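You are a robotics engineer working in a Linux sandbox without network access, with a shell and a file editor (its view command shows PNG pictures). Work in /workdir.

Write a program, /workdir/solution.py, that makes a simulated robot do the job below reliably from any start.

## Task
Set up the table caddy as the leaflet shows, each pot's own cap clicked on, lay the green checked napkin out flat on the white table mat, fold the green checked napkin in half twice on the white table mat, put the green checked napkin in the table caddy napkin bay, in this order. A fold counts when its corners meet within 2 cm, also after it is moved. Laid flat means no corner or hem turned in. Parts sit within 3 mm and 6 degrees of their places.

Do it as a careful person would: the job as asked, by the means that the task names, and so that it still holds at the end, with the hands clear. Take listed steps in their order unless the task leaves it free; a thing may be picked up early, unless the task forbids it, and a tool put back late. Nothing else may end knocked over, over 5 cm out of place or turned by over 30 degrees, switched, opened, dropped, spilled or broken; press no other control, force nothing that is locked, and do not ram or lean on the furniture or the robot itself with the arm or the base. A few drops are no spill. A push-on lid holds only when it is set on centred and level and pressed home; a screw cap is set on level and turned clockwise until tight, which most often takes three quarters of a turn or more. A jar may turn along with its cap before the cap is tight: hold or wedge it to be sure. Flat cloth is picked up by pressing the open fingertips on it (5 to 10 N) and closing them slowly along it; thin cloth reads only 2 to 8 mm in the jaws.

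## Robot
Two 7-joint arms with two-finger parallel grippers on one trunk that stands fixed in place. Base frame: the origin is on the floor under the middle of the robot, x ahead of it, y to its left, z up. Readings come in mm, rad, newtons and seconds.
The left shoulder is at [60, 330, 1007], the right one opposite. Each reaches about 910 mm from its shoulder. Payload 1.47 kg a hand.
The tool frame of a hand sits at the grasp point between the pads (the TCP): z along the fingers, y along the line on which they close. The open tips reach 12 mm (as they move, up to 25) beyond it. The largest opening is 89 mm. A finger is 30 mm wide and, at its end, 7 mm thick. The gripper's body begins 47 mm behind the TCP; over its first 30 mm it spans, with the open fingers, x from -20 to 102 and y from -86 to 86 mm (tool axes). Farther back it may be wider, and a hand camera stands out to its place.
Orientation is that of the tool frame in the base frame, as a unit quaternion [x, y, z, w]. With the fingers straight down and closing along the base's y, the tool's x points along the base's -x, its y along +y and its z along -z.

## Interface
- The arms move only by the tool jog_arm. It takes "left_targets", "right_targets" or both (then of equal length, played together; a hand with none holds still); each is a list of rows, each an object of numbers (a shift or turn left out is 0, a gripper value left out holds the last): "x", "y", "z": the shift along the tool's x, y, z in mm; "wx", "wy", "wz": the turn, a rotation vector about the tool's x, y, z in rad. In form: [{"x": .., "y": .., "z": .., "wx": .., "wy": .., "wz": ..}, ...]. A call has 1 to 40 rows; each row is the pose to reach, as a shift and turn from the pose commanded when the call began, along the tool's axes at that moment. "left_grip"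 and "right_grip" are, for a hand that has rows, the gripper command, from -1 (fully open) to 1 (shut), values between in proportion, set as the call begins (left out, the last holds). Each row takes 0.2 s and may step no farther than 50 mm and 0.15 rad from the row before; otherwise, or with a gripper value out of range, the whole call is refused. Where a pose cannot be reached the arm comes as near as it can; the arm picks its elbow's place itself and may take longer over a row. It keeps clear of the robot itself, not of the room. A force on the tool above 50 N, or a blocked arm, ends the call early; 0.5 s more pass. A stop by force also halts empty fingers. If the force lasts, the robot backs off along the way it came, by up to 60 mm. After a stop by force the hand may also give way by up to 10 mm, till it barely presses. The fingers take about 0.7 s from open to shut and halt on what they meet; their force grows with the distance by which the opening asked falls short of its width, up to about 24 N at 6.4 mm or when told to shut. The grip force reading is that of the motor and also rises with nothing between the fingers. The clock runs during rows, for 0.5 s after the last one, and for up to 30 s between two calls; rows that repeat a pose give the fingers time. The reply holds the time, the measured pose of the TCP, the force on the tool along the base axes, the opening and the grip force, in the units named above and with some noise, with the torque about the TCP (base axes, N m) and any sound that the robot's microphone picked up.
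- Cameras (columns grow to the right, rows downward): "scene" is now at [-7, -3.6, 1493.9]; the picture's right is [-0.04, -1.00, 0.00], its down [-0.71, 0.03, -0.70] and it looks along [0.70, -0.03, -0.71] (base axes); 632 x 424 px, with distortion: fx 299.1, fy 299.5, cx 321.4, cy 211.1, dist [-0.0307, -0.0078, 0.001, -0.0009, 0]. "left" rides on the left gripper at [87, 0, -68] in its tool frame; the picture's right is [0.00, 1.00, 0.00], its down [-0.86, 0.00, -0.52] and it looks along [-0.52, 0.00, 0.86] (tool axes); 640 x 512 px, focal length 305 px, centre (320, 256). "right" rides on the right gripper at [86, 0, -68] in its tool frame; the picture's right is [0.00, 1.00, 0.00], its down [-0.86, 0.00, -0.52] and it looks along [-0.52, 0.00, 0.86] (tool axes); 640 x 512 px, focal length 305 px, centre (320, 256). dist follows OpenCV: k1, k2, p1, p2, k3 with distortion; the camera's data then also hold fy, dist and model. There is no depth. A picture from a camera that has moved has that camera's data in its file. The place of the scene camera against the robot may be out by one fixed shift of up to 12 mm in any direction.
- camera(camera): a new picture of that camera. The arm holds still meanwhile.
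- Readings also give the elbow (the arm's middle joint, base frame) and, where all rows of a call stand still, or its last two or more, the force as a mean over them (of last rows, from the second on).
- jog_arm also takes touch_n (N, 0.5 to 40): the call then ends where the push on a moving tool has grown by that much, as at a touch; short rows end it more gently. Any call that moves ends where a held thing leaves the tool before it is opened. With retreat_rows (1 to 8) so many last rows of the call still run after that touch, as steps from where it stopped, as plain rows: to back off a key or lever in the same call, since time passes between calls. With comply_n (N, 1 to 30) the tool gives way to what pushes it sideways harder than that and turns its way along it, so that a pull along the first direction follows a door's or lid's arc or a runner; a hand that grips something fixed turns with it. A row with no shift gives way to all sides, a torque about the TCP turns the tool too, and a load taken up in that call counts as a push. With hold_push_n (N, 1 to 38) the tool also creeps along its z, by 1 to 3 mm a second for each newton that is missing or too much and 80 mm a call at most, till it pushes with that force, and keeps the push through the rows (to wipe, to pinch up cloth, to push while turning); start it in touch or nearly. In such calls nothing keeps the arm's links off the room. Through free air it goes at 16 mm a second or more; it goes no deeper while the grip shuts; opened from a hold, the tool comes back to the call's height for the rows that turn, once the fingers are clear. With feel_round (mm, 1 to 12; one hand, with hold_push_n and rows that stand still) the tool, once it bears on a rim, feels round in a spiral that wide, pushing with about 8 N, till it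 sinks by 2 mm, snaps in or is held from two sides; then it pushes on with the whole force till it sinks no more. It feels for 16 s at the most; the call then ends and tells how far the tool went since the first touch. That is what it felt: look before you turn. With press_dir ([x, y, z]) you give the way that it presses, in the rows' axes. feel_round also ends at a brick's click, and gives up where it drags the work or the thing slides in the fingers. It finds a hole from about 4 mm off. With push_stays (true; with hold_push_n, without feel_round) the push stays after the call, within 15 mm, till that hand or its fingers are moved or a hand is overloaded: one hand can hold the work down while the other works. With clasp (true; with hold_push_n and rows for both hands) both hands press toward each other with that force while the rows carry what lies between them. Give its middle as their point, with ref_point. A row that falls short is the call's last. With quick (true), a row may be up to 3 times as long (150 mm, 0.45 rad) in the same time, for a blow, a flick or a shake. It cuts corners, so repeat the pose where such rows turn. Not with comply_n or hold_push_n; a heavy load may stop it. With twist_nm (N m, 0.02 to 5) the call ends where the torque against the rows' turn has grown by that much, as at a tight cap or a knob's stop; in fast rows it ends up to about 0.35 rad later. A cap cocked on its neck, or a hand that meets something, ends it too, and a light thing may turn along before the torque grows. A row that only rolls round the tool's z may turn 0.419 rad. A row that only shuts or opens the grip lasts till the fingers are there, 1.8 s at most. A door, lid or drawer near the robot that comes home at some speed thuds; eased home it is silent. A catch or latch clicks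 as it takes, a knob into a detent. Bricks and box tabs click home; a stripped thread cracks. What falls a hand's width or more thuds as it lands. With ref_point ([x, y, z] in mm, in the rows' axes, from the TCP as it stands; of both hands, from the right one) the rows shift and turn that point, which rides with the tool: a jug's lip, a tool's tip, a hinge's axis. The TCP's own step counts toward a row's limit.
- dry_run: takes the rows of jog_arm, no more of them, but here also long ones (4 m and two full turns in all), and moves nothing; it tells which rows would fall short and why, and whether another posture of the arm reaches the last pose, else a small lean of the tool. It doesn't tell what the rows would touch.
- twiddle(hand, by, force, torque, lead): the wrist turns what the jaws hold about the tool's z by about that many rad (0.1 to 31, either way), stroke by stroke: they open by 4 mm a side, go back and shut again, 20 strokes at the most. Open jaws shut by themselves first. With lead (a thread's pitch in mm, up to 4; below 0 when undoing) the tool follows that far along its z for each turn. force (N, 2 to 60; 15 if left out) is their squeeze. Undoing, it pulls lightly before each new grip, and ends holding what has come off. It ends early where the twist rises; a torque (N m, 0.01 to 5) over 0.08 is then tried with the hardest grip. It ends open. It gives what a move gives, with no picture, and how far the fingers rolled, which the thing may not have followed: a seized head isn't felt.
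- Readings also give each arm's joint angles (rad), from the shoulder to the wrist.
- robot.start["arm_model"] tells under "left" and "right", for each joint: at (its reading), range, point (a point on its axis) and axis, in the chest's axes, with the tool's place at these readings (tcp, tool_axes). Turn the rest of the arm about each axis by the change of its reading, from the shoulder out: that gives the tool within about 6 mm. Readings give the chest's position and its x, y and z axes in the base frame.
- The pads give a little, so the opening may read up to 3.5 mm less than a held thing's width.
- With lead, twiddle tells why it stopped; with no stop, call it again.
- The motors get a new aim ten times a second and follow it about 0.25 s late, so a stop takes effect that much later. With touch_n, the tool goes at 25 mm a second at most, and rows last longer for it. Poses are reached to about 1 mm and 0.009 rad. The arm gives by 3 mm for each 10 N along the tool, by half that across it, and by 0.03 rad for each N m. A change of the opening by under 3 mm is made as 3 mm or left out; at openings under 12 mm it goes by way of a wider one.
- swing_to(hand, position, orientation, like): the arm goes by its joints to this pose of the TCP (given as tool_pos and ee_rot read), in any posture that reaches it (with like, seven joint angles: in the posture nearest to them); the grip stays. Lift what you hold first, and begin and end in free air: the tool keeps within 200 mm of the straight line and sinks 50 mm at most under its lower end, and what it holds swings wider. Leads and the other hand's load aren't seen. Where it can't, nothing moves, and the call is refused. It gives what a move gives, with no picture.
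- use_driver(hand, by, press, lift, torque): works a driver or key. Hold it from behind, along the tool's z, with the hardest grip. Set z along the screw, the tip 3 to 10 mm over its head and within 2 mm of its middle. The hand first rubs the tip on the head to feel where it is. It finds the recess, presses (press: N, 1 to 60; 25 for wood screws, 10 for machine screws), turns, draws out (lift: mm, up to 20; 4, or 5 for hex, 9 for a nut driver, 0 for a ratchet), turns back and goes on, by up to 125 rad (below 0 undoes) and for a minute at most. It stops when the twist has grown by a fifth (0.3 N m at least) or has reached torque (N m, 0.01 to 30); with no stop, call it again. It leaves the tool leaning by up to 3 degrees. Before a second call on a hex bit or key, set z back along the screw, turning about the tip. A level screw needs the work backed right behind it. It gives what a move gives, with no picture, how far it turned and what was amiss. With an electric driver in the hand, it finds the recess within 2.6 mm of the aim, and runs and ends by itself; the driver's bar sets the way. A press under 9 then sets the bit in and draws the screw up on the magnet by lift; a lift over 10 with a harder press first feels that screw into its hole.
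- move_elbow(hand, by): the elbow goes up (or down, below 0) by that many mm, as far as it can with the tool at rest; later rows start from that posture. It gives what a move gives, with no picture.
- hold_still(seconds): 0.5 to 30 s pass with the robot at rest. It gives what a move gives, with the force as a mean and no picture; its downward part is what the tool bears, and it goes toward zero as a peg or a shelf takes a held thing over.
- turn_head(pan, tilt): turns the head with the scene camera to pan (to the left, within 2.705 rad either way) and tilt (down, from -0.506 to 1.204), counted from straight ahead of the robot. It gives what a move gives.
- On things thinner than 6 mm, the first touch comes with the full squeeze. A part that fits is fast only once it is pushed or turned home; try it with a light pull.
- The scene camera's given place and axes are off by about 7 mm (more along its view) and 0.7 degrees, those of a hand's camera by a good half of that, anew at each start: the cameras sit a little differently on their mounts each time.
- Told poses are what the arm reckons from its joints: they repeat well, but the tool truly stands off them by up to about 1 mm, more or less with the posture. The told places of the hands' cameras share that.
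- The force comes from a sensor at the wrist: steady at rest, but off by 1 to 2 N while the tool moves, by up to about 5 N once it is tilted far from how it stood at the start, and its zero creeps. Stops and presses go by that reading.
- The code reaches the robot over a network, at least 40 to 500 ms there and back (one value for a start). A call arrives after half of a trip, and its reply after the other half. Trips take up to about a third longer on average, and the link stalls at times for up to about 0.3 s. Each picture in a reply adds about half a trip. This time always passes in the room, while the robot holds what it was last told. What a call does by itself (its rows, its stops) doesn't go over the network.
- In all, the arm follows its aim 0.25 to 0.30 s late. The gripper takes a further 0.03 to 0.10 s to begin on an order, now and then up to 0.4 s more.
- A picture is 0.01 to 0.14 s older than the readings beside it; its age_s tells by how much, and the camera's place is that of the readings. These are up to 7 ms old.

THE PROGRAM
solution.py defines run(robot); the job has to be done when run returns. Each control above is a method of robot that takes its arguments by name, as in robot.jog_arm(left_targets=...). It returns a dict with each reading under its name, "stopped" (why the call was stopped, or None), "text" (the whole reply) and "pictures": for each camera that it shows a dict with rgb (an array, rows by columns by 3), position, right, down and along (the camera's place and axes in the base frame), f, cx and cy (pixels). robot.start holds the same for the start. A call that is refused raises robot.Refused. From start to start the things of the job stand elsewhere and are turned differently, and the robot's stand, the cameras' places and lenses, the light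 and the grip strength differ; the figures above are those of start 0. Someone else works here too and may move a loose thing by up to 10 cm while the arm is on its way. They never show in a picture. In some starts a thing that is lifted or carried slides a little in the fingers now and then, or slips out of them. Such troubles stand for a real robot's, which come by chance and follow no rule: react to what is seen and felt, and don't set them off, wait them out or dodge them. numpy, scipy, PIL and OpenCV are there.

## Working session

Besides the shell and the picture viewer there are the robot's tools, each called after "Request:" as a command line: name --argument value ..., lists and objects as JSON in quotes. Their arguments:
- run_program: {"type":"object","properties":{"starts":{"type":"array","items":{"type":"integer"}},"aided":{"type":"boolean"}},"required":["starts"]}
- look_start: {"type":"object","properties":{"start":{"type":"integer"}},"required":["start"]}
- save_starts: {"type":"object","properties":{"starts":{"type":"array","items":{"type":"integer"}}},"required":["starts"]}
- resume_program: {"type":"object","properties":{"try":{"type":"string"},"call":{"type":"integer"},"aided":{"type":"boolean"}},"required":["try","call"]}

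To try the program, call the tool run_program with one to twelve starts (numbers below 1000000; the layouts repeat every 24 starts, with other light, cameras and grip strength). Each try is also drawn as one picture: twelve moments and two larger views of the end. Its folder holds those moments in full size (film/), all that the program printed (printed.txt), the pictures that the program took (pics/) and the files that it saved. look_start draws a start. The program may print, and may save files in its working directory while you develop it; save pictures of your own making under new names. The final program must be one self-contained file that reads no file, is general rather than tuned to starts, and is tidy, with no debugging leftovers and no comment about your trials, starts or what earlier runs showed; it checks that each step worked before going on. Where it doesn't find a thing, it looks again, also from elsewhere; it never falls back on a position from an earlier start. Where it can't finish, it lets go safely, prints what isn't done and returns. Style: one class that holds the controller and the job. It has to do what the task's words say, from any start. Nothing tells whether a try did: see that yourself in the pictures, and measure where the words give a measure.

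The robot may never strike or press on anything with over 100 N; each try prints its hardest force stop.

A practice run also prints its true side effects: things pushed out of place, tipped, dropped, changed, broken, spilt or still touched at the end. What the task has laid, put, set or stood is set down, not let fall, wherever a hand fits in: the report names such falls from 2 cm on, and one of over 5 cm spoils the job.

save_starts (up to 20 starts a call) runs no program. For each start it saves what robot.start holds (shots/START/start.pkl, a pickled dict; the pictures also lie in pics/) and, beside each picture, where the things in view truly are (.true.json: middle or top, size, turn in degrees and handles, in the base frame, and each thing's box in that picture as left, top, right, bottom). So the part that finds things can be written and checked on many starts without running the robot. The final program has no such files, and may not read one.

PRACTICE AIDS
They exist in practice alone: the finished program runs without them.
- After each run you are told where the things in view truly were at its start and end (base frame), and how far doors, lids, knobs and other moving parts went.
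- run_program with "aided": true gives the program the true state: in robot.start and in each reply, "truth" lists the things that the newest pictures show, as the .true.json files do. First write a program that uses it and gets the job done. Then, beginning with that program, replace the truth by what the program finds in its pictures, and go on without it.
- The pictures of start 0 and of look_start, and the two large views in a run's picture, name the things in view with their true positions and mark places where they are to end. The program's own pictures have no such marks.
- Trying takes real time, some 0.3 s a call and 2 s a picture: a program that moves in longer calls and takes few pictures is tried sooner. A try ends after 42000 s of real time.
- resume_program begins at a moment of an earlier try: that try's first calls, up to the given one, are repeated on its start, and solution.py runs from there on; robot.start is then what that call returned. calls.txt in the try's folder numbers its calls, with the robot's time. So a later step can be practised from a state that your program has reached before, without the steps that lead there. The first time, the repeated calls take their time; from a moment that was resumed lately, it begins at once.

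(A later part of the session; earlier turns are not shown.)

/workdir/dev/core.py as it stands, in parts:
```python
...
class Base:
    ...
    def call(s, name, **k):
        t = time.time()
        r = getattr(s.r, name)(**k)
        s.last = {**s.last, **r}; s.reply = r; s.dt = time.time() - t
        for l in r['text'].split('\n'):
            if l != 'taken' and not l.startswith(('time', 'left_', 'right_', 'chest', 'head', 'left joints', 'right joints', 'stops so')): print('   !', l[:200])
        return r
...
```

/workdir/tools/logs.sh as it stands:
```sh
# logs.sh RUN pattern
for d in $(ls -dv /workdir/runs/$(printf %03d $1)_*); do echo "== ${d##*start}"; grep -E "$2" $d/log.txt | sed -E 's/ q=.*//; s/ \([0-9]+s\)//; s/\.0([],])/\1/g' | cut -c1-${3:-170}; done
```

Request:
run_program --starts '[0,1,2,3,4,5,6,7,8,9,10,11]' --aided true

```text
start 0: the program ran to its end; ended at 170 s after 70 calls; force stops 0; side effects: none; picture: runs/010_start0/film.png
truly, at the start (base frame, mm): wooden table caddy middle [688.0, -230.0, 756.0], turned -96.0 degrees; salt cellar middle [579.0, -414.0, 778.0], turned 173.0 degrees; pepper pot middle [648.0, -422.0, 778.0], turned 173.0 degrees; toothpick pot middle [718.0, -430.0, 778.0], turned 173.0 degrees; white pot cap middle [640.0, -492.0, 755.0], turned 173.0 degrees; red pot cap middle [709.0, -500.0, 755.0], turned 173.0 degrees; green pot cap middle [570.0, -484.0, 755.0], turned 173.0 degrees; green checked napkin middle [688.0, 350.0, 759.0], its own corners [[692.0, 364.0, 741.0], [604.0, 409.0, 741.0], [657.0, 300.0, 741.0], [834.0, 322.0, 741.0]], 25% lying open; white table mat top [735.0, 79.0, 740.0], turned -90.0 degrees; table caddy napkin bay top [721.0, -233.0, 746.0], turned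 -96.0 degrees
truly, at the end (base frame, mm): wooden table caddy middle [688.0, -230.0, 756.0], turned -96.0 degrees; salt cellar middle [579.0, -414.0, 778.0], turned 173.0 degrees; pepper pot middle [648.0, -422.0, 778.0], turned 173.0 degrees; toothpick pot middle [718.0, -430.0, 778.0], turned 173.0 degrees; white pot cap middle [640.0, -492.0, 755.0], turned 173.0 degrees; red pot cap middle [709.0, -500.0, 755.0], turned 173.0 degrees; green pot cap middle [570.0, -484.0, 755.0], turned 173.0 degrees; green checked napkin middle [681.0, 18.0, 755.0], its own corners [[725.0, 79.0, 741.0], [719.0, 94.0, 741.0], [756.0, 63.0, 741.0], [589.0, 68.0, 741.0]], 27% lying open; white table mat top [735.0, 79.0, 740.0], turned -90.0 degrees; table caddy napkin bay top [721.0, -233.0, 746.0], turned -96.0 degrees

start 1: the program ran to its end; ended at 168 s after 70 calls; force stops 0; side effects: none; picture: runs/010_start1/film.png
truly, at the start (base frame, mm): wooden table caddy middle [696.0, -240.0, 756.0], turned -78.0 degrees; salt cellar middle [605.0, -418.0, 778.0], turned 180.0 degrees; pepper pot middle [675.0, -418.0, 778.0], turned 180.0 degrees; toothpick pot middle [745.0, -418.0, 778.0], turned 180.0 degrees; white pot cap middle [675.0, -488.0, 755.0], turned 180.0 degrees; red pot cap middle [745.0, -488.0, 755.0], turned 180.0 degrees; green pot cap middle [605.0, -488.0, 755.0], turned 180.0 degrees; green checked napkin middle [688.0, 350.0, 759.0], its own corners [[692.0, 364.0, 741.0], [604.0, 409.0, 741.0], [657.0, 300.0, 741.0], [834.0, 322.0, 741.0]], 25% lying open; white table mat top [735.0, 79.0, 740.0], turned -90.0 degrees; table caddy napkin bay top [728.0, -233.0, 746.0], turned -78.0 degrees
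truly, at the end (base frame, mm): wooden table caddy middle [696.0, -240.0, 756.0], turned -78.0 degrees; salt cellar middle [605.0, -418.0, 778.0], turned 180.0 degrees; pepper pot middle [675.0, -418.0, 778.0], turned 180.0 degrees; toothpick pot middle [745.0, -418.0, 778.0], turned 180.0 degrees; white pot cap middle [675.0, -488.0, 755.0], turned 180.0 degrees; red pot cap middle [745.0, -488.0, 755.0], turned 180.0 degrees; green pot cap middle [605.0, -488.0, 755.0], turned 180.0 degrees; green checked napkin middle [640.0, 29.0, 744.0], its own corners [[676.0, 133.0, 741.0], [685.0, 125.0, 741.0], [698.0, 130.0, 741.0], [677.0, 132.0, 741.0]], 28% lying open; white table mat top [735.0, 79.0, 740.0], turned -90.0 degrees; table caddy napkin bay top [728.0, -233.0, 746.0], turned -78.0 degrees

start 2: the program ran to its end; ended at 167 s after 71 calls; force stops 0; side effects: none; picture: runs/010_start2/film.png
truly, at the start (base frame, mm): wooden table caddy middle [729.0, -226.0, 756.0], turned -98.0 degrees; salt cellar middle [620.0, -430.0, 778.0], turned -173.0 degrees; pepper pot middle [689.0, -422.0, 778.0], turned -173.0 degrees; toothpick pot middle [759.0, -414.0, 778.0], turned -173.0 degrees; white pot cap middle [697.0, -491.0, 755.0], turned -173.0 degrees; red pot cap middle [767.0, -483.0, 755.0], turned -173.0 degrees; green pot cap middle [628.0, -499.0, 755.0], turned -173.0 degrees; green checked napkin middle [688.0, 350.0, 759.0], its own corners [[692.0, 364.0, 741.0], [604.0, 409.0, 741.0], [657.0, 300.0, 741.0], [834.0, 322.0, 741.0]], 25% lying open; white table mat top [735.0, 79.0, 740.0], turned -90.0 degrees; table caddy napkin bay top [762.0, -231.0, 746.0], turned -98.0 degrees
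truly, at the end (base frame, mm): wooden table caddy middle [729.0, -226.0, 756.0], turned -98.0 degrees; salt cellar middle [620.0, -430.0, 778.0], turned -173.0 degrees; pepper pot middle [689.0, -422.0, 778.0], turned -173.0 degrees; toothpick pot middle [759.0, -414.0, 778.0], turned -173.0 degrees; white pot cap middle [697.0, -491.0, 755.0], turned -173.0 degrees; red pot cap middle [767.0, -483.0, 755.0], turned -173.0 degrees; green pot cap middle [628.0, -499.0, 755.0], turned -173.0 degrees; green checked napkin middle [637.0, 11.0, 746.0], its own corners [[704.0, 97.0, 741.0], [706.0, 74.0, 741.0], [688.0, 112.0, 741.0], [673.0, 119.0, 741.0]], 26% lying open; white table mat top [735.0, 79.0, 740.0], turned -90.0 degrees; table caddy napkin bay top [762.0, -231.0, 746.0], turned -98.0 degrees

start 3: the program ran to its end; ended at 157 s after 71 calls; force stops 0; side effects: none; picture: runs/010_start3/film.png
truly, at the start (base frame, mm): wooden table caddy middle [700.0, -219.0, 756.0], turned -100.0 degrees; salt cellar middle [574.0, -427.0, 778.0], turned -173.0 degrees; pepper pot middle [644.0, -418.0, 778.0], turned -173.0 degrees; toothpick pot middle [713.0, -410.0, 778.0], turned -173.0 degrees; white pot cap middle [652.0, -488.0, 755.0], turned -173.0 degrees; red pot cap middle [722.0, -479.0, 755.0], turned -173.0 degrees; green pot cap middle [583.0, -496.0, 755.0], turned -173.0 degrees; green checked napkin middle [688.0, 350.0, 759.0], its own corners [[692.0, 364.0, 741.0], [604.0, 409.0, 741.0], [657.0, 300.0, 741.0], [834.0, 322.0, 741.0]], 25% lying open; white table mat top [735.0, 79.0, 740.0], turned -90.0 degrees; table caddy napkin bay top [733.0, -225.0, 746.0], turned -100.0 degrees
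truly, at the end (base frame, mm): wooden table caddy middle [700.0, -219.0, 756.0], turned -100.0 degrees; salt cellar middle [574.0, -427.0, 778.0], turned -173.0 degrees; pepper pot middle [644.0, -418.0, 778.0], turned -173.0 degrees; toothpick pot middle [713.0, -410.0, 778.0], turned -173.0 degrees; white pot cap middle [652.0, -488.0, 755.0], turned -173.0 degrees; red pot cap middle [722.0, -479.0, 755.0], turned -173.0 degrees; green pot cap middle [583.0, -496.0, 755.0], turned -173.0 degrees; green checked napkin middle [647.0, 19.0, 753.0], its own corners [[663.0, 67.0, 741.0], [681.0, 66.0, 740.0], [712.0, 104.0, 752.0], [664.0, 128.0, 746.0]], 24% lying open; white table mat top [735.0, 79.0, 740.0], turned -90.0 degrees; table caddy napkin bay top [733.0, -225.0, 746.0], turned -100.0 degrees

start 4: the program ran to its end; ended at 159 s after 70 calls; force stops 0; side effects: none; picture: runs/010_start4/film.png
truly, at the start (base frame, mm): wooden table caddy middle [713.0, -215.0, 756.0], turned -83.0 degrees; salt cellar middle [606.0, -400.0, 778.0], turned 166.0 degrees; pepper pot middle [673.0, -417.0, 778.0], turned 166.0 degrees; toothpick pot middle [741.0, -434.0, 778.0], turned 166.0 degrees; white pot cap middle [656.0, -485.0, 755.0], turned 166.0 degrees; red pot cap middle [724.0, -502.0, 755.0], turned 166.0 degrees; green pot cap middle [589.0, -468.0, 755.0], turned 166.0 degrees; green checked napkin middle [688.0, 350.0, 759.0], its own corners [[692.0, 364.0, 741.0], [604.0, 409.0, 741.0], [657.0, 300.0, 741.0], [834.0, 322.0, 741.0]], 25% lying open; white table mat top [735.0, 79.0, 740.0], turned -90.0 degrees; table caddy napkin bay top [746.0, -210.0, 746.0], turned -83.0 degrees
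truly, at the end (base frame, mm): wooden table caddy middle [713.0, -215.0, 756.0], turned -83.0 degrees; salt cellar middle [606.0, -400.0, 778.0], turned 166.0 degrees; pepper pot middle [673.0, -417.0, 778.0], turned 166.0 degrees; toothpick pot middle [741.0, -434.0, 778.0], turned 166.0 degrees; white pot cap middle [656.0, -485.0, 755.0], turned 166.0 degrees; red pot cap middle [724.0, -502.0, 755.0], turned 166.0 degrees; green pot cap middle [589.0, -468.0, 755.0], turned 166.0 degrees; green checked napkin middle [667.0, 40.0, 754.0], its own corners [[702.0, -32.0, 741.0], [711.0, 42.0, 742.0], [742.0, 110.0, 764.0], [641.0, 190.0, 743.0]], 28% lying open; white table mat top [735.0, 79.0, 740.0], turned -90.0 degrees; table caddy napkin bay top [746.0, -210.0, 746.0], turned -83.0 degrees

start 5: the program ran to its end; ended at 168 s after 70 calls; force stops 0; side effects: none; picture: runs/010_start5/film.png
truly, at the start (base frame, mm): wooden table caddy middle [733.0, -250.0, 756.0], turned -91.0 degrees; salt cellar middle [605.0, -418.0, 778.0], turned 180.0 degrees; pepper pot middle [675.0, -418.0, 778.0], turned 180.0 degrees; toothpick pot middle [745.0, -418.0, 778.0], turned 180.0 degrees; white pot cap middle [675.0, -488.0, 755.0], turned 180.0 degrees; red pot cap middle [745.0, -488.0, 755.0], turned 180.0 degrees; green pot cap middle [605.0, -488.0, 755.0], turned 180.0 degrees; green checked napkin middle [688.0, 350.0, 759.0], its own corners [[692.0, 364.0, 741.0], [604.0, 409.0, 741.0], [657.0, 300.0, 741.0], [834.0, 322.0, 741.0]], 25% lying open; white table mat top [735.0, 79.0, 740.0], turned -90.0 degrees; table caddy napkin bay top [766.0, -250.0, 746.0], turned -91.0 degrees; little grey board middle [675.0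, -453.0, 744.0], turned -90.0 degrees
truly, at the end (base frame, mm): wooden table caddy middle [733.0, -250.0, 756.0], turned -91.0 degrees; salt cellar middle [605.0, -418.0, 778.0], turned 180.0 degrees; pepper pot middle [675.0, -418.0, 778.0], turned 180.0 degrees; toothpick pot middle [745.0, -418.0, 778.0], turned 180.0 degrees; white pot cap middle [675.0, -488.0, 755.0], turned 180.0 degrees; red pot cap middle [745.0, -488.0, 755.0], turned 180.0 degrees; green pot cap middle [605.0, -488.0, 755.0], turned 180.0 degrees; green checked napkin middle [658.0, 14.0, 750.0], its own corners [[733.0, 98.0, 741.0], [726.0, 88.0, 741.0], [724.0, 103.0, 742.0], [693.0, 118.0, 741.0]], 25% lying open; white table mat top [735.0, 79.0, 740.0], turned -90.0 degrees; table caddy napkin bay top [766.0, -250.0, 746.0], turned -91.0 degrees

start 6: the program ran to its end; ended at 163 s after 70 calls; force stops 0; side effects: none; picture: runs/010_start6/film.png
truly, at the start (base frame, mm): wooden table caddy middle [692.0, -217.0, 756.0], turned -82.0 degrees; salt cellar middle [600.0, -424.0, 778.0], turned -178.0 degrees; pepper pot middle [670.0, -422.0, 778.0], turned -178.0 degrees; toothpick pot middle [740.0, -420.0, 778.0], turned -178.0 degrees; white pot cap middle [672.0, -492.0, 755.0], turned -178.0 degrees; red pot cap middle [742.0, -490.0, 755.0], turned -178.0 degrees; green pot cap middle [602.0, -494.0, 755.0], turned -178.0 degrees; green checked napkin middle [688.0, 350.0, 759.0], its own corners [[692.0, 364.0, 741.0], [604.0, 409.0, 741.0], [657.0, 300.0, 741.0], [834.0, 322.0, 741.0]], 25% lying open; white table mat top [735.0, 79.0, 740.0], turned -90.0 degrees; table caddy napkin bay top [725.0, -213.0, 746.0], turned -82.0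 degrees
truly, at the end (base frame, mm): wooden table caddy middle [692.0, -217.0, 756.0], turned -82.0 degrees; salt cellar middle [600.0, -424.0, 778.0], turned -178.0 degrees; pepper pot middle [670.0, -422.0, 778.0], turned -178.0 degrees; toothpick pot middle [740.0, -420.0, 778.0], turned -178.0 degrees; white pot cap middle [672.0, -492.0, 755.0], turned -178.0 degrees; red pot cap middle [742.0, -490.0, 755.0], turned -178.0 degrees; green pot cap middle [602.0, -494.0, 755.0], turned -178.0 degrees; green checked napkin middle [688.0, 60.0, 755.0], its own corners [[741.0, -68.0, 747.0], [735.0, 82.0, 747.0], [768.0, 94.0, 741.0], [731.0, 241.0, 743.0]], 27% lying open; white table mat top [735.0, 79.0, 740.0], turned -90.0 degrees; table caddy napkin bay top [725.0, -213.0, 746.0], turned -82.0 degrees

start 7: the program ran to its end; ended at 166 s after 70 calls; force stops 0; side effects: none; picture: runs/010_start7/film.png
truly, at the start (base frame, mm): wooden table caddy middle [702.0, -218.0, 756.0], turned -71.0 degrees; salt cellar middle [603.0, -422.0, 778.0], turned -176.0 degrees; pepper pot middle [673.0, -418.0, 778.0], turned -176.0 degrees; toothpick pot middle [743.0, -413.0, 778.0], turned -176.0 degrees; white pot cap middle [678.0, -487.0, 755.0], turned -176.0 degrees; red pot cap middle [748.0, -483.0, 755.0], turned -176.0 degrees; green pot cap middle [608.0, -492.0, 755.0], turned -176.0 degrees; green checked napkin middle [688.0, 350.0, 759.0], its own corners [[692.0, 364.0, 741.0], [604.0, 409.0, 741.0], [657.0, 300.0, 741.0], [834.0, 322.0, 741.0]], 25% lying open; white table mat top [735.0, 79.0, 740.0], turned -90.0 degrees; table caddy napkin bay top [733.0, -208.0, 746.0], turned -71.0 degrees
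truly, at the end (base frame, mm): wooden table caddy middle [702.0, -218.0, 756.0], turned -71.0 degrees; salt cellar middle [603.0, -422.0, 778.0], turned -176.0 degrees; pepper pot middle [673.0, -418.0, 778.0], turned -176.0 degrees; toothpick pot middle [743.0, -413.0, 778.0], turned -176.0 degrees; white pot cap middle [678.0, -487.0, 755.0], turned -176.0 degrees; red pot cap middle [748.0, -483.0, 755.0], turned -176.0 degrees; green pot cap middle [608.0, -492.0, 755.0], turned -176.0 degrees; green checked napkin middle [675.0, 19.0, 753.0], its own corners [[746.0, 84.0, 741.0], [733.0, 56.0, 741.0], [753.0, 99.0, 741.0], [745.0, 117.0, 741.0]], 26% lying open; white table mat top [735.0, 79.0, 740.0], turned -90.0 degrees; table caddy napkin bay top [733.0, -208.0, 746.0], turned -71.0 degrees

start 8: the program ran to its end; ended at 167 s after 70 calls; force stops 0; side effects: none; picture: runs/010_start8/film.png
truly, at the start (base frame, mm): wooden table caddy middle [725.0, -229.0, 756.0], turned -82.0 degrees; salt cellar middle [621.0, -428.0, 778.0], turned -172.0 degrees; pepper pot middle [691.0, -419.0, 778.0], turned -172.0 degrees; toothpick pot middle [760.0, -409.0, 778.0], turned -172.0 degrees; white pot cap middle [700.0, -488.0, 755.0], turned -172.0 degrees; red pot cap middle [770.0, -478.0, 755.0], turned -172.0 degrees; green pot cap middle [631.0, -498.0, 755.0], turned -172.0 degrees; green checked napkin middle [688.0, 350.0, 759.0], its own corners [[692.0, 364.0, 741.0], [604.0, 409.0, 741.0], [657.0, 300.0, 741.0], [834.0, 322.0, 741.0]], 25% lying open; white table mat top [735.0, 79.0, 740.0], turned -90.0 degrees; table caddy napkin bay top [758.0, -224.0, 746.0], turned -82.0 degrees
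truly, at the end (base frame, mm): wooden table caddy middle [725.0, -229.0, 756.0], turned -82.0 degrees; salt cellar middle [621.0, -428.0, 778.0], turned -172.0 degrees; pepper pot middle [691.0, -419.0, 778.0], turned -172.0 degrees; toothpick pot middle [760.0, -409.0, 778.0], turned -172.0 degrees; white pot cap middle [700.0, -488.0, 755.0], turned -172.0 degrees; red pot cap middle [770.0, -478.0, 755.0], turned -172.0 degrees; green pot cap middle [631.0, -498.0, 755.0], turned -172.0 degrees; green checked napkin middle [641.0, 44.0, 756.0], its own corners [[584.0, 41.0, 741.0], [641.0, 67.0, 742.0], [726.0, 79.0, 744.0], [685.0, 157.0, 743.0]], 24% lying open; white table mat top [735.0, 79.0, 740.0], turned -90.0 degrees; table caddy napkin bay top [758.0, -224.0, 746.0], turned -82.0 degrees

start 9: the program crashed; ended at 152 s after 57 calls; force stops 0; side effects: none; picture: runs/010_start9/film.png
truly, at the start (base frame, mm): wooden table caddy middle [723.0, -243.0, 756.0], turned -93.0 degrees; salt cellar middle [581.0, -423.0, 778.0], turned 180.0 degrees; pepper pot middle [651.0, -423.0, 778.0], turned 180.0 degrees; toothpick pot middle [721.0, -423.0, 778.0], turned 180.0 degrees; white pot cap middle [650.0, -493.0, 755.0], turned 180.0 degrees; red pot cap middle [720.0, -493.0, 755.0], turned 180.0 degrees; green pot cap middle [580.0, -493.0, 755.0], turned 180.0 degrees; green checked napkin middle [688.0, 350.0, 759.0], its own corners [[692.0, 364.0, 741.0], [604.0, 409.0, 741.0], [657.0, 300.0, 741.0], [834.0, 322.0, 741.0]], 25% lying open; white table mat top [735.0, 79.0, 740.0], turned -90.0 degrees; table caddy napkin bay top [756.0, -245.0, 746.0], turned -93.0 degrees
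truly, at the end (base frame, mm): wooden table caddy middle [723.0, -243.0, 756.0], turned -93.0 degrees; salt cellar middle [581.0, -423.0, 778.0], turned 180.0 degrees; pepper pot middle [651.0, -423.0, 778.0], turned 180.0 degrees; toothpick pot middle [721.0, -423.0, 778.0], turned 180.0 degrees; white pot cap middle [650.0, -493.0, 755.0], turned 180.0 degrees; red pot cap middle [720.0, -493.0, 755.0], turned 180.0 degrees; green pot cap middle [580.0, -493.0, 755.0], turned 180.0 degrees; green checked napkin middle [662.0, 104.0, 748.0], its own corners [[662.0, -79.0, 745.0], [776.0, 169.0, 741.0], [642.0, 199.0, 743.0], [712.0, 86.0, 746.0]], 54% lying open; white table mat top [735.0, 79.0, 740.0], turned -90.0 degrees; table caddy napkin bay top [756.0, -245.0, 746.0], turned -93.0 degrees
Traceback (most recent call last):
  File "solution.py", line 251, in run
    b.swing('left', park)
    ~~~~~~~^^^^^^^^^^^^^^
  File "solution.py", line 83, in swing
    return s.call('swing_to', hand=h, position=(q[:3] - TIP * R.apply([0, 0, 1])).tolist(), orientation=R.as_quat().tolist(),
           ~~~~~~^^^^^^^^^^^^^^^^^^^^^^^^^^^^^^^^^^^^^^^^^^^^^^^^^^^^^^^^^^^^^^^^^^^^^^^^^^^^^^^^^^^^^^^^^^^^^^^^^^^^^^^^^^^^
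  File "solution.py", line 41, in call
    r = getattr(s.r, name)(**k)
Refused: it found no way there; nothing moved

start 10: the program ran to its end; ended at 157 s after 70 calls; force stops 0; side effects: none; picture: runs/010_start10/film.png
truly, at the start (base frame, mm): wooden table caddy middle [707.0, -222.0, 756.0], turned -91.0 degrees; salt cellar middle [612.0, -418.0, 778.0], turned 177.0 degrees; pepper pot middle [682.0, -421.0, 778.0], turned 177.0 degrees; toothpick pot middle [752.0, -425.0, 778.0], turned 177.0 degrees; white pot cap middle [679.0, -491.0, 755.0], turned 177.0 degrees; red pot cap middle [749.0, -495.0, 755.0], turned 177.0 degrees; green pot cap middle [609.0, -488.0, 755.0], turned 177.0 degrees; green checked napkin middle [688.0, 350.0, 759.0], its own corners [[692.0, 364.0, 741.0], [604.0, 409.0, 741.0], [657.0, 300.0, 741.0], [834.0, 322.0, 741.0]], 25% lying open; white table mat top [735.0, 79.0, 740.0], turned -90.0 degrees; table caddy napkin bay top [740.0, -222.0, 746.0], turned -91.0 degrees
truly, at the end (base frame, mm): wooden table caddy middle [707.0, -222.0, 756.0], turned -91.0 degrees; salt cellar middle [612.0, -418.0, 778.0], turned 177.0 degrees; pepper pot middle [682.0, -421.0, 778.0], turned 177.0 degrees; toothpick pot middle [752.0, -425.0, 778.0], turned 177.0 degrees; white pot cap middle [679.0, -491.0, 755.0], turned 177.0 degrees; red pot cap middle [749.0, -495.0, 755.0], turned 177.0 degrees; green pot cap middle [609.0, -488.0, 755.0], turned 177.0 degrees; green checked napkin middle [629.0, 34.0, 743.0], its own corners [[683.0, 134.0, 741.0], [694.0, 123.0, 741.0], [683.0, 131.0, 744.0], [680.0, 131.0, 742.0]], 27% lying open; white table mat top [735.0, 79.0, 740.0], turned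 -90.0 degrees; table caddy napkin bay top [740.0, -222.0, 746.0], turned -91.0 degrees

start 11: the program ran to its end; ended at 156 s after 70 calls; force stops 0; side effects: none; picture: runs/010_start11/film.png
truly, at the start (base frame, mm): wooden table caddy middle [711.0, -233.0, 756.0], turned -84.0 degrees; salt cellar middle [590.0, -408.0, 778.0], turned 171.0 degrees; pepper pot middle [659.0, -419.0, 778.0], turned 171.0 degrees; toothpick pot middle [728.0, -429.0, 778.0], turned 171.0 degrees; white pot cap middle [649.0, -488.0, 755.0], turned 171.0 degrees; red pot cap middle [718.0, -498.0, 755.0], turned 171.0 degrees; green pot cap middle [579.0, -478.0, 755.0], turned 171.0 degrees; green checked napkin middle [688.0, 350.0, 759.0], its own corners [[692.0, 364.0, 741.0], [604.0, 409.0, 741.0], [657.0, 300.0, 741.0], [834.0, 322.0, 741.0]], 25% lying open; white table mat top [735.0, 79.0, 740.0], turned -90.0 degrees; table caddy napkin bay top [744.0, -229.0, 746.0], turned -84.0 degrees
truly, at the end (base frame, mm): wooden table caddy middle [711.0, -233.0, 756.0], turned -84.0 degrees; salt cellar middle [590.0, -408.0, 778.0], turned 171.0 degrees; pepper pot middle [659.0, -419.0, 778.0], turned 171.0 degrees; toothpick pot middle [728.0, -429.0, 778.0], turned 171.0 degrees; white pot cap middle [649.0, -488.0, 755.0], turned 171.0 degrees; red pot cap middle [718.0, -498.0, 755.0], turned 171.0 degrees; green pot cap middle [579.0, -478.0, 755.0], turned 171.0 degrees; green checked napkin middle [649.0, 16.0, 744.0], its own corners [[720.0, 95.0, 741.0], [707.0, 94.0, 741.0], [697.0, 130.0, 741.0], [698.0, 122.0, 741.0]], 28% lying open; white table mat top [735.0, 79.0, 740.0], turned -90.0 degrees; table caddy napkin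 bay top [744.0, -229.0, 746.0], turned -84.0 degrees
```

```bash
cd /workdir; python3 tools/multi.py 10 6 0.62 490,950,-130,340 _laid.pkl flat; cp view/a.png view/b.png; python3 tools/multi.py 10 6 0.75 500,850,-110,300 fold1 fold2; bash tools/logs.sh 10 'napkin (laid|flat|fold1)|!' 150 | grep -v "as much as was" | sed 's/   napkin //'
```

```text
== 0
   ! stopped in row 7 (right hand): the held thing left the tool; the commanded pose is now the measured one
   ! the left forearm leant on something, up to 28 N
   ! stopped in row 9 (left hand): the arm was blocked (forearm on something outside); the commanded pose is now the measured one
laid [[765, 181, 746], [631, 305, 741], [758, 284, 741], [483, 264, 711]] 0.32 792.0
   ! left hand out of reach, approached as far as the arm can: row 6 (row 6: the arm would meet the other arm; short by 3.0 mm and 0.017 rad)
   ! left hand out of reach, approached as far as the arm can: row 1 (row 1: the arm would meet the other arm; short by 30.0 mm and 0.0 rad)
flat [[765, 181, 746], [631, 305, 741], [758, 284, 741], [483, 264, 711]] 0.32 792.0
   ! right hand out of reach, approached as far as the arm can: row 17 (row 17: the arm would meet the other arm; short by 12.0 mm and 0.017 rad)
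   ! left hand out of reach, approached as far as the arm can: row 4 (row 4: the arm would meet the other arm; short by 10.0 mm and 0.0 rad)
   ! right hand out of reach, approached as far as the arm can: row 4 (row 4: the arm would meet the other arm; short by 12.0 mm and 0.017 rad)
   ! stopped in row 4 (left hand): the arm was blocked (hand on the other arm); the commanded pose is now the measured one
fold1 [[771, 107, 746], [715, 135, 752], [741, 203, 741], [788, 11, 744]] 0.28 797.0
== 1
   ! the left forearm leant on something, up to 26 N
   ! stopped in row 9 (left hand): the arm was blocked (forearm on something outside); the commanded pose is now the measured one
laid [[491, -64, 703], [792, -59, 742], [775, 266, 741], [497, 256, 688]] 0.85 752.0
flat [[553, -55, 741], [885, -66, 742], [886, 265, 741], [553, 270, 741]] 0.99 751.0
fold1 [[735, -68, 744], [743, -68, 746], [741, 265, 743], [740, 263, 741]] 0.5 756.0
== 2
laid [[517, -67, 741], [831, -55, 741], [814, 273, 741], [506, 263, 741]] 0.92 762.0
flat [[553, -62, 741], [885, -67, 741], [884, 266, 741], [551, 263, 741]] 0.97 748.0
fold1 [[726, -66, 741], [724, -67, 741], [723, 269, 741], [723, 268, 741]] 0.5 755.0
== 3
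   ! the left forearm leant on something, up to 29 N
   ! stopped in row 10 (left hand): the arm was blocked (forearm on something outside); the commanded pose is now the measured one
   ! the left forearm leant on something, up to 11 N
laid [[478, -63, 712], [792, -52, 741], [778, 274, 743], [496, 257, 687]] 0.87 749.0
flat [[552, -66, 744], [885, -68, 741], [884, 265, 743], [549, 260, 741]] 0.99 747.0
fold1 [[739, -69, 741], [740, -68, 741], [742, 264, 747], [741, 264, 743]] 0.5 750.0
== 4
   ! the left forearm leant on something, up to 34 N
   ! stopped in row 9 (left hand): the arm was blocked (forearm on something outside); the commanded pose is now the measured one
laid [[495, -67, 704], [791, -58, 741], [776, 266, 741], [498, 253, 686]] 0.85 749.0
flat [[552, -59, 741], [885, -66, 741], [883, 266, 741], [550, 264, 741]] 0.98 747.0
fold1 [[742, -66, 742], [741, -69, 743], [740, 267, 742], [740, 265, 741]] 0.51 755.0
== 5
laid [[511, -61, 741], [833, -55, 741], [813, 241, 741], [514, 266, 741]] 0.9 763.0
flat [[553, -48, 741], [885, -60, 741], [888, 274, 741], [556, 278, 741]] 0.99 747.0
fold1 [[743, -67, 742], [742, -68, 743], [742, 268, 741], [741, 267, 741]] 0.52 753.0
== 6
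   ! the left forearm leant on something, up to 33 N
   ! stopped in row 9 (left hand): the arm was blocked (forearm on something outside); the commanded pose is now the measured one
   ! the left forearm leant on something, up to 17 N
laid [[501, -67, 699], [791, -54, 741], [776, 267, 741], [499, 253, 682]] 0.84 750.0
flat [[551, -60, 741], [885, -66, 741], [882, 267, 741], [548, 263, 741]] 0.99 747.0
fold1 [[721, -66, 742], [722, -66, 743], [724, 268, 742], [723, 266, 741]] 0.48 764.0
== 7
   ! the left forearm leant on something, up to 36 N
   ! hardest press of base, trunk or arm so far: 32 N
   ! stopped in row 10 (left hand): the arm was blocked (forearm on something outside); the commanded pose is now the measured one
   ! hardest press of base, trunk or arm so far: 32 N
   ! hardest press of base, trunk or arm so far: 32 N
laid [[505, -65, 697], [791, -54, 744], [774, 269, 741], [499, 257, 684]] 0.86 750.0
   ! hardest press of base, trunk or arm so far: 32 N
   ! hardest press of base, trunk or arm so far: 32 N
   ! hardest press of base, trunk or arm so far: 32 N
   ! hardest press of base, trunk or arm so far: 32 N
   ! hardest press of base, trunk or arm so far: 32 N
   ! hardest press of base, trunk or arm so far: 32 N
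   ! hardest press of base, trunk or arm so far: 32 N
   ! hardest press of base, trunk or arm so far: 32 N
flat [[549, -62, 741], [884, -66, 743], [882, 265, 741], [548, 264, 741]] 0.98 748.0
   ! hardest press of base, trunk or arm so far: 32 N
   ! hardest press of base, trunk or arm so far: 32 N
   ! hardest press of base, trunk or arm so far: 32 N
   ! hardest press of base, trunk or arm so far: 32 N
   ! hardest press of base, trunk or arm so far: 32 N
   ! hardest press of base, trunk or arm so far: 32 N
   ! hardest press of base, trunk or arm so far: 32 N
   ! hardest press of base, trunk or arm so far: 32 N
   ! hardest press of base, trunk or arm so far: 32 N
   ! hardest press of base, trunk or arm so far: 32 N
   ! hardest press of base, trunk or arm so far: 32 N
   ! hardest press of base, trunk or arm so far: 32 N
   ! hardest press of base, trunk or arm so far: 32 N
fold1 [[737, -71, 743], [741, -69, 746], [740, 264, 742], [741, 261, 741]] 0.49 756.0
   ! hardest press of base, trunk or arm so far: 32 N
   ! hardest press of base, trunk or arm so far: 32 N
   ! hardest press of base, trunk or arm so far: 32 N
   ! hardest press of base, trunk or arm so far: 32 N
   ! hardest press of base, trunk or arm so far: 32 N
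   ! hardest press of base, trunk or arm so far: 32 N
   ! hardest press of base, trunk or arm so far: 32 N
   ! hardest press of base, trunk or arm so far: 32 N
   ! hardest press of base, trunk or arm so far: 32 N
== 8
laid [[519, -67, 741], [834, -52, 742], [818, 270, 741], [509, 261, 741]] 0.91 762.0
flat [[551, -59, 741], [884, -66, 742], [883, 266, 741], [550, 264, 741]] 0.97 749.0
fold1 [[741, -68, 744], [741, -68, 745], [741, 266, 741], [740, 263, 741]] 0.49 756.0
== 9
   ! the left forearm leant on something, up to 25 N
   ! stopped in row 10 (left hand): the arm was blocked (forearm on something outside); the commanded pose is now the measured one
   ! the left forearm leant on something, up to 19 N
laid [[767, 175, 744], [637, 287, 741], [706, 309, 741], [483, 259, 718]] 0.31 789.0
flat [[895, -71, 741], [801, 220, 741], [852, 280, 741], [686, 173, 741]] 0.5 770.0
== 10
   ! the left forearm leant on something, up to 106 N
   ! hardest press of base, trunk or arm so far: 105 N
   ! stopped in row 9 (left hand): the arm was blocked (forearm on something outside); the commanded pose is now the measured one
   ! hardest press of base, trunk or arm so far: 105 N
   ! hardest press of base, trunk or arm so far: 105 N
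laid [[501, -63, 697], [792, -58, 743], [777, 267, 741], [498, 258, 686]] 0.85 750.0
   ! hardest press of base, trunk or arm so far: 105 N
   ! hardest press of base, trunk or arm so far: 105 N
   ! hardest press of base, trunk or arm so far: 105 N
   ! hardest press of base, trunk or arm so far: 105 N
   ! hardest press of base, trunk or arm so far: 105 N
   ! hardest press of base, trunk or arm so far: 105 N
   ! hardest press of base, trunk or arm so far: 105 N
   ! hardest press of base, trunk or arm so far: 105 N
flat [[553, -59, 741], [886, -65, 742], [884, 266, 741], [549, 267, 741]] 0.98 750.0
   ! hardest press of base, trunk or arm so far: 105 N
   ! hardest press of base, trunk or arm so far: 105 N
   ! hardest press of base, trunk or arm so far: 105 N
   ! hardest press of base, trunk or arm so far: 105 N
   ! hardest press of base, trunk or arm so far: 105 N
   ! hardest press of base, trunk or arm so far: 105 N
   ! hardest press of base, trunk or arm so far: 105 N
   ! hardest press of base, trunk or arm so far: 105 N
   ! hardest press of base, trunk or arm so far: 105 N
   ! hardest press of base, trunk or arm so far: 105 N
   ! hardest press of base, trunk or arm so far: 105 N
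   ! hardest press of base, trunk or arm so far: 105 N
   ! hardest press of base, trunk or arm so far: 105 N
fold1 [[720, -70, 743], [724, -71, 744], [725, 265, 742], [724, 264, 741]] 0.5 761.0
   ! hardest press of base, trunk or arm so far: 105 N
   ! hardest press of base, trunk or arm so far: 105 N
   ! hardest press of base, trunk or arm so far: 105 N
   ! hardest press of base, trunk or arm so far: 105 N
   ! hardest press of base, trunk or arm so far: 105 N
   ! hardest press of base, trunk or arm so far: 105 N
   ! hardest press of base, trunk or arm so far: 105 N
   ! hardest press of base, trunk or arm so far: 105 N
   ! hardest press of base, trunk or arm so far: 105 N
== 11
laid [[508, -66, 741], [832, -56, 743], [818, 272, 741], [508, 261, 741]] 0.92 761.0
flat [[552, -61, 741], [884, -67, 742], [884, 267, 741], [550, 263, 741]] 0.97 748.0
fold1 [[737, -72, 742], [742, -66, 744], [742, 267, 742], [741, 260, 741]] 0.49 757.0
```

View /workdir/view/b.png

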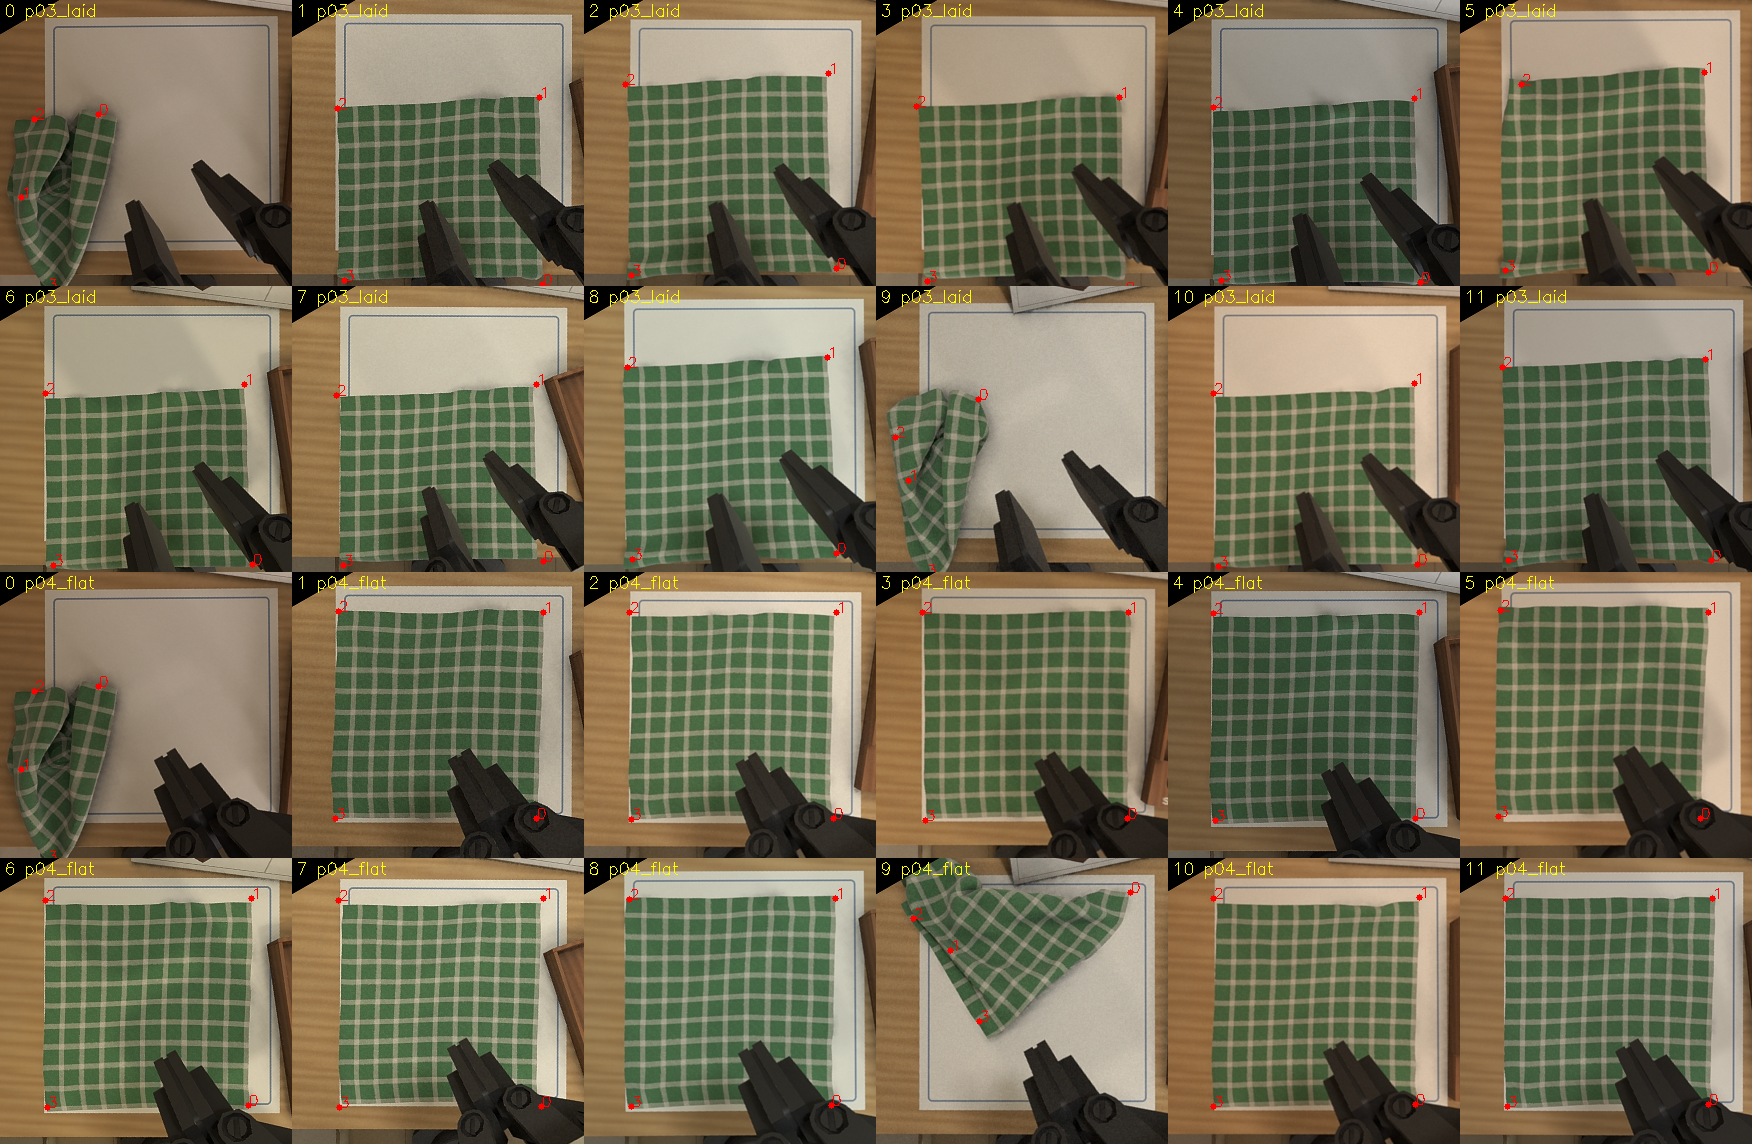

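View /workdir/view/a.png

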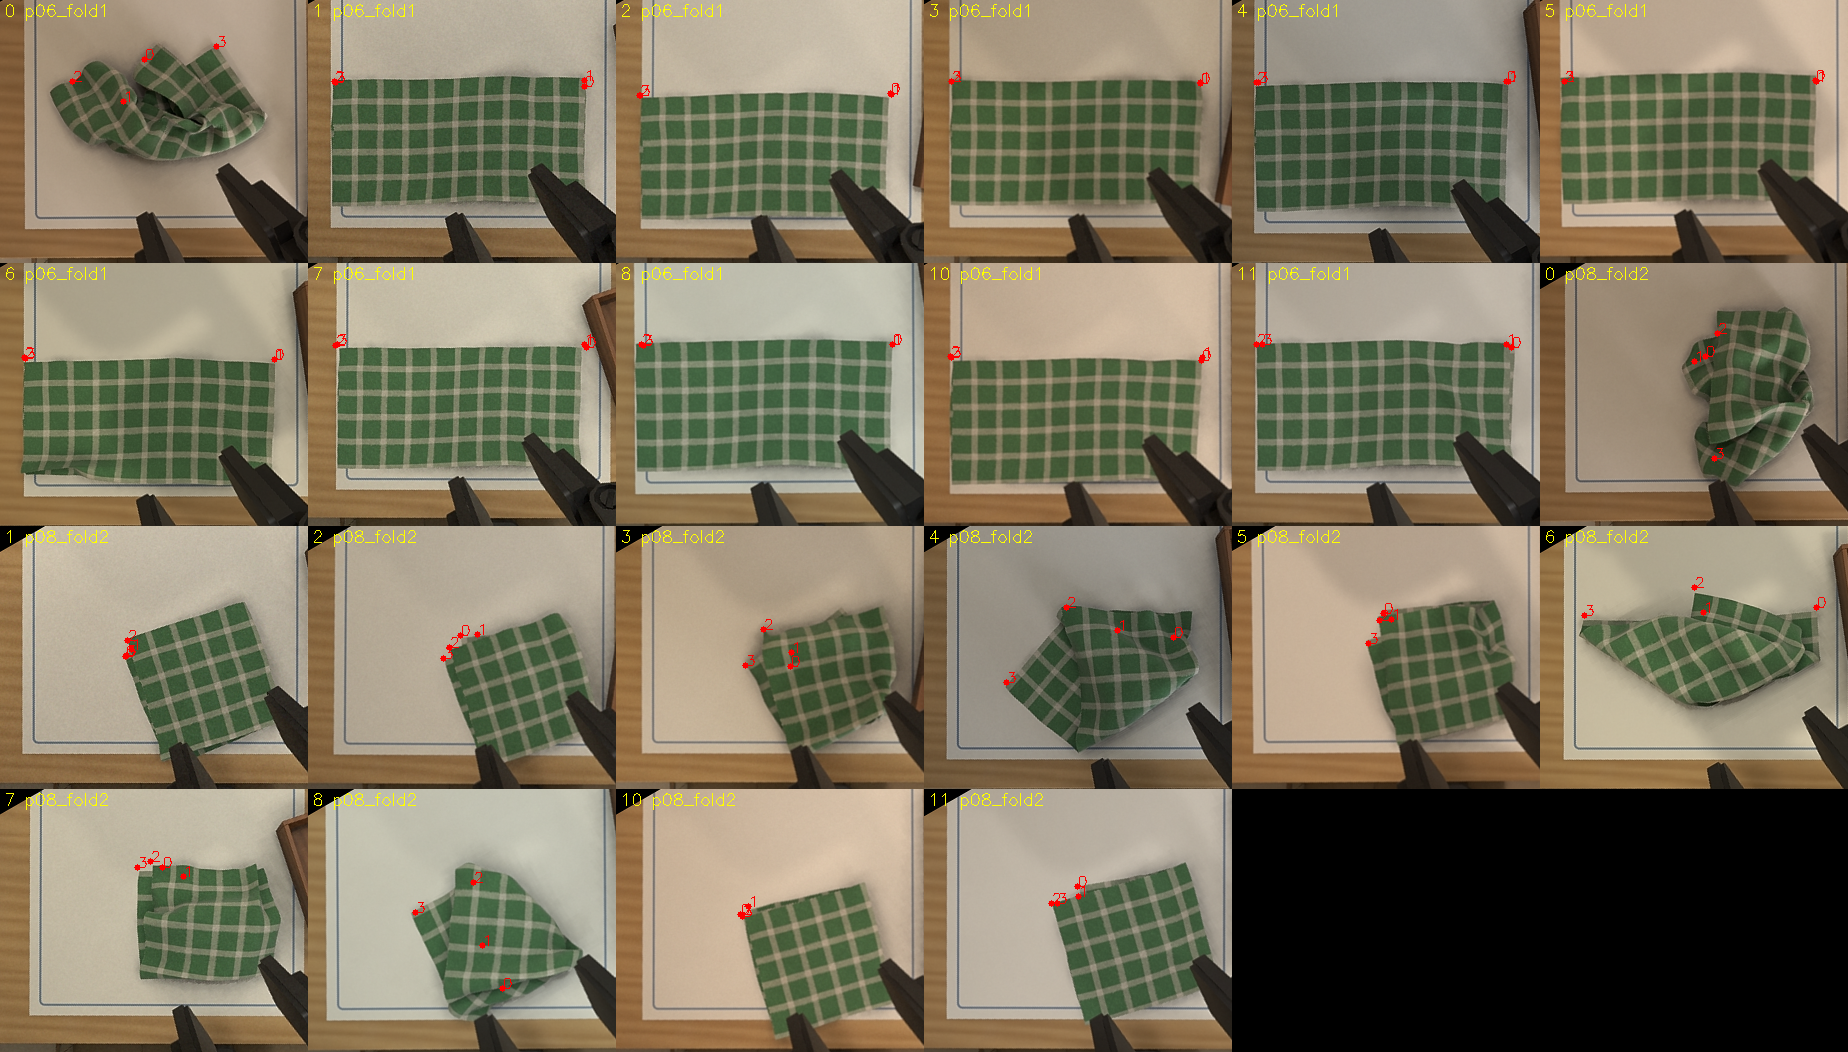

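```bash
cd /workdir
sed -i "s/'right joints', 'stops so'/'right joints', 'stops so', 'hardest press', 'the force on the tool changed'/" dev/core.py
ls runs/010_start10 runs/010_start10/film; grep -n "" runs/010_start10/calls.txt | sed -n 28,36p | cut -c1-220; grep -B3 -A6 "leant" runs/010_start10/log.txt | cut -c1-230;  grep "^laid t.* l " runs/010_start{1,2,3,5}/log.txt | cut -c1-230
```

```text
runs/010_start10:
calls.txt
film
film.png
log.txt
p01_kite.pkl
p02_mid.pkl
p03_laid.pkl
p04_flat.pkl
p05_hang1.pkl
p06_fold1.pkl
p07_hang2.pkl
p08_fold2.pkl
pics
printed.txt
solution.py

runs/010_start10/film:
00_0s.png
01_13s.png
02_34s.png
03_49s.png
04_62s.png
05_74s.png
06_93s.png
07_105s.png
08_119s.png
09_128s.png
10_148s.png
11_157s.png
28:28 63.2 s jog_arm
29:29 66.6 s jog_arm
30:30 68.4 s jog_arm
31:31 74.1 s jog_arm
32:32 77.8 s jog_arm
33:33 81.5 s swing_to
34:34 83.7 s swing_to
35:35 83.7 s camera
36:36 86.3 s jog_arm
L 301.83332109580516
laid t=74.1 l [489, 252, 757, 90, 20, 0] F=[-0.4, -0.4, -0.3] w=12.9 gf=24.1 q=[0.73, 0.17, -0.51, 2.68, -0.02, -0.02, 1.83] el=[148.0, 286.1, 1288.2]
laid t=74.1 r [491, -52, 756, 90, 20, 0] F=[0.1, 0.4, 0.1] w=2.1 gf=8.6 q=[0.58, 0.34, 0.0, 2.3, -0.75, 0.28, -0.28] el=[183.1, -250.1, 1266.1]
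   ! the left forearm leant on something, up to 106 N
   ! hardest press of base, trunk or arm so far: 105 N
   ! stopped in row 9 (left hand): the arm was blocked (forearm on something outside); the commanded pose is now the measured one
   ! hardest press of base, trunk or arm so far: 105 N
   ! hardest press of base, trunk or arm so far: 105 N
   napkin laid [[501.0, -63.0, 697.0], [792.0, -58.0, 743.0], [777.0, 267.0, 741.0], [498.0, 258.0, 686.0]] 0.85 750.0
   ! hardest press of base, trunk or arm so far: 105 N
runs/010_start1/log.txt:laid t=78.1 l [491, 245, 756, 90, 20, 0] F=[0.4, -0.1, -0.6] w=11.9 gf=27.8 q=[0.74, 0.18, -0.49, 2.67, 0.03, -0.04, 1.81] el=[150.1, 282.1, 1285.9]
runs/010_start2/log.txt:laid t=77.0 l [529, 252, 756, 90, 20, 0] F=[0.0, -0.2, -0.6] w=13.2 gf=22.0 q=[0.51, 0.25, -0.31, 2.54, 0.04, 0.02, 1.75] el=[174.1, 285.0, 1277.9]
runs/010_start3/log.txt:laid t=74.2 l [491, 245, 756, 90, 20, 0] F=[0.4, -0.4, -0.3] w=12.0 gf=27.9 q=[0.74, 0.18, -0.52, 2.67, -0.12, -0.03, 1.93] el=[150.0, 283.2, 1287.0]
runs/010_start5/log.txt:laid t=78.0 l [530, 249, 756, 90, 20, 0] F=[0.6, 0.5, 0.3] w=12.4 gf=27.9 q=[0.55, 0.26, -0.33, 2.54, 0.12, 0.01, 1.69] el=[173.9, 280.0, 1277.0]
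```

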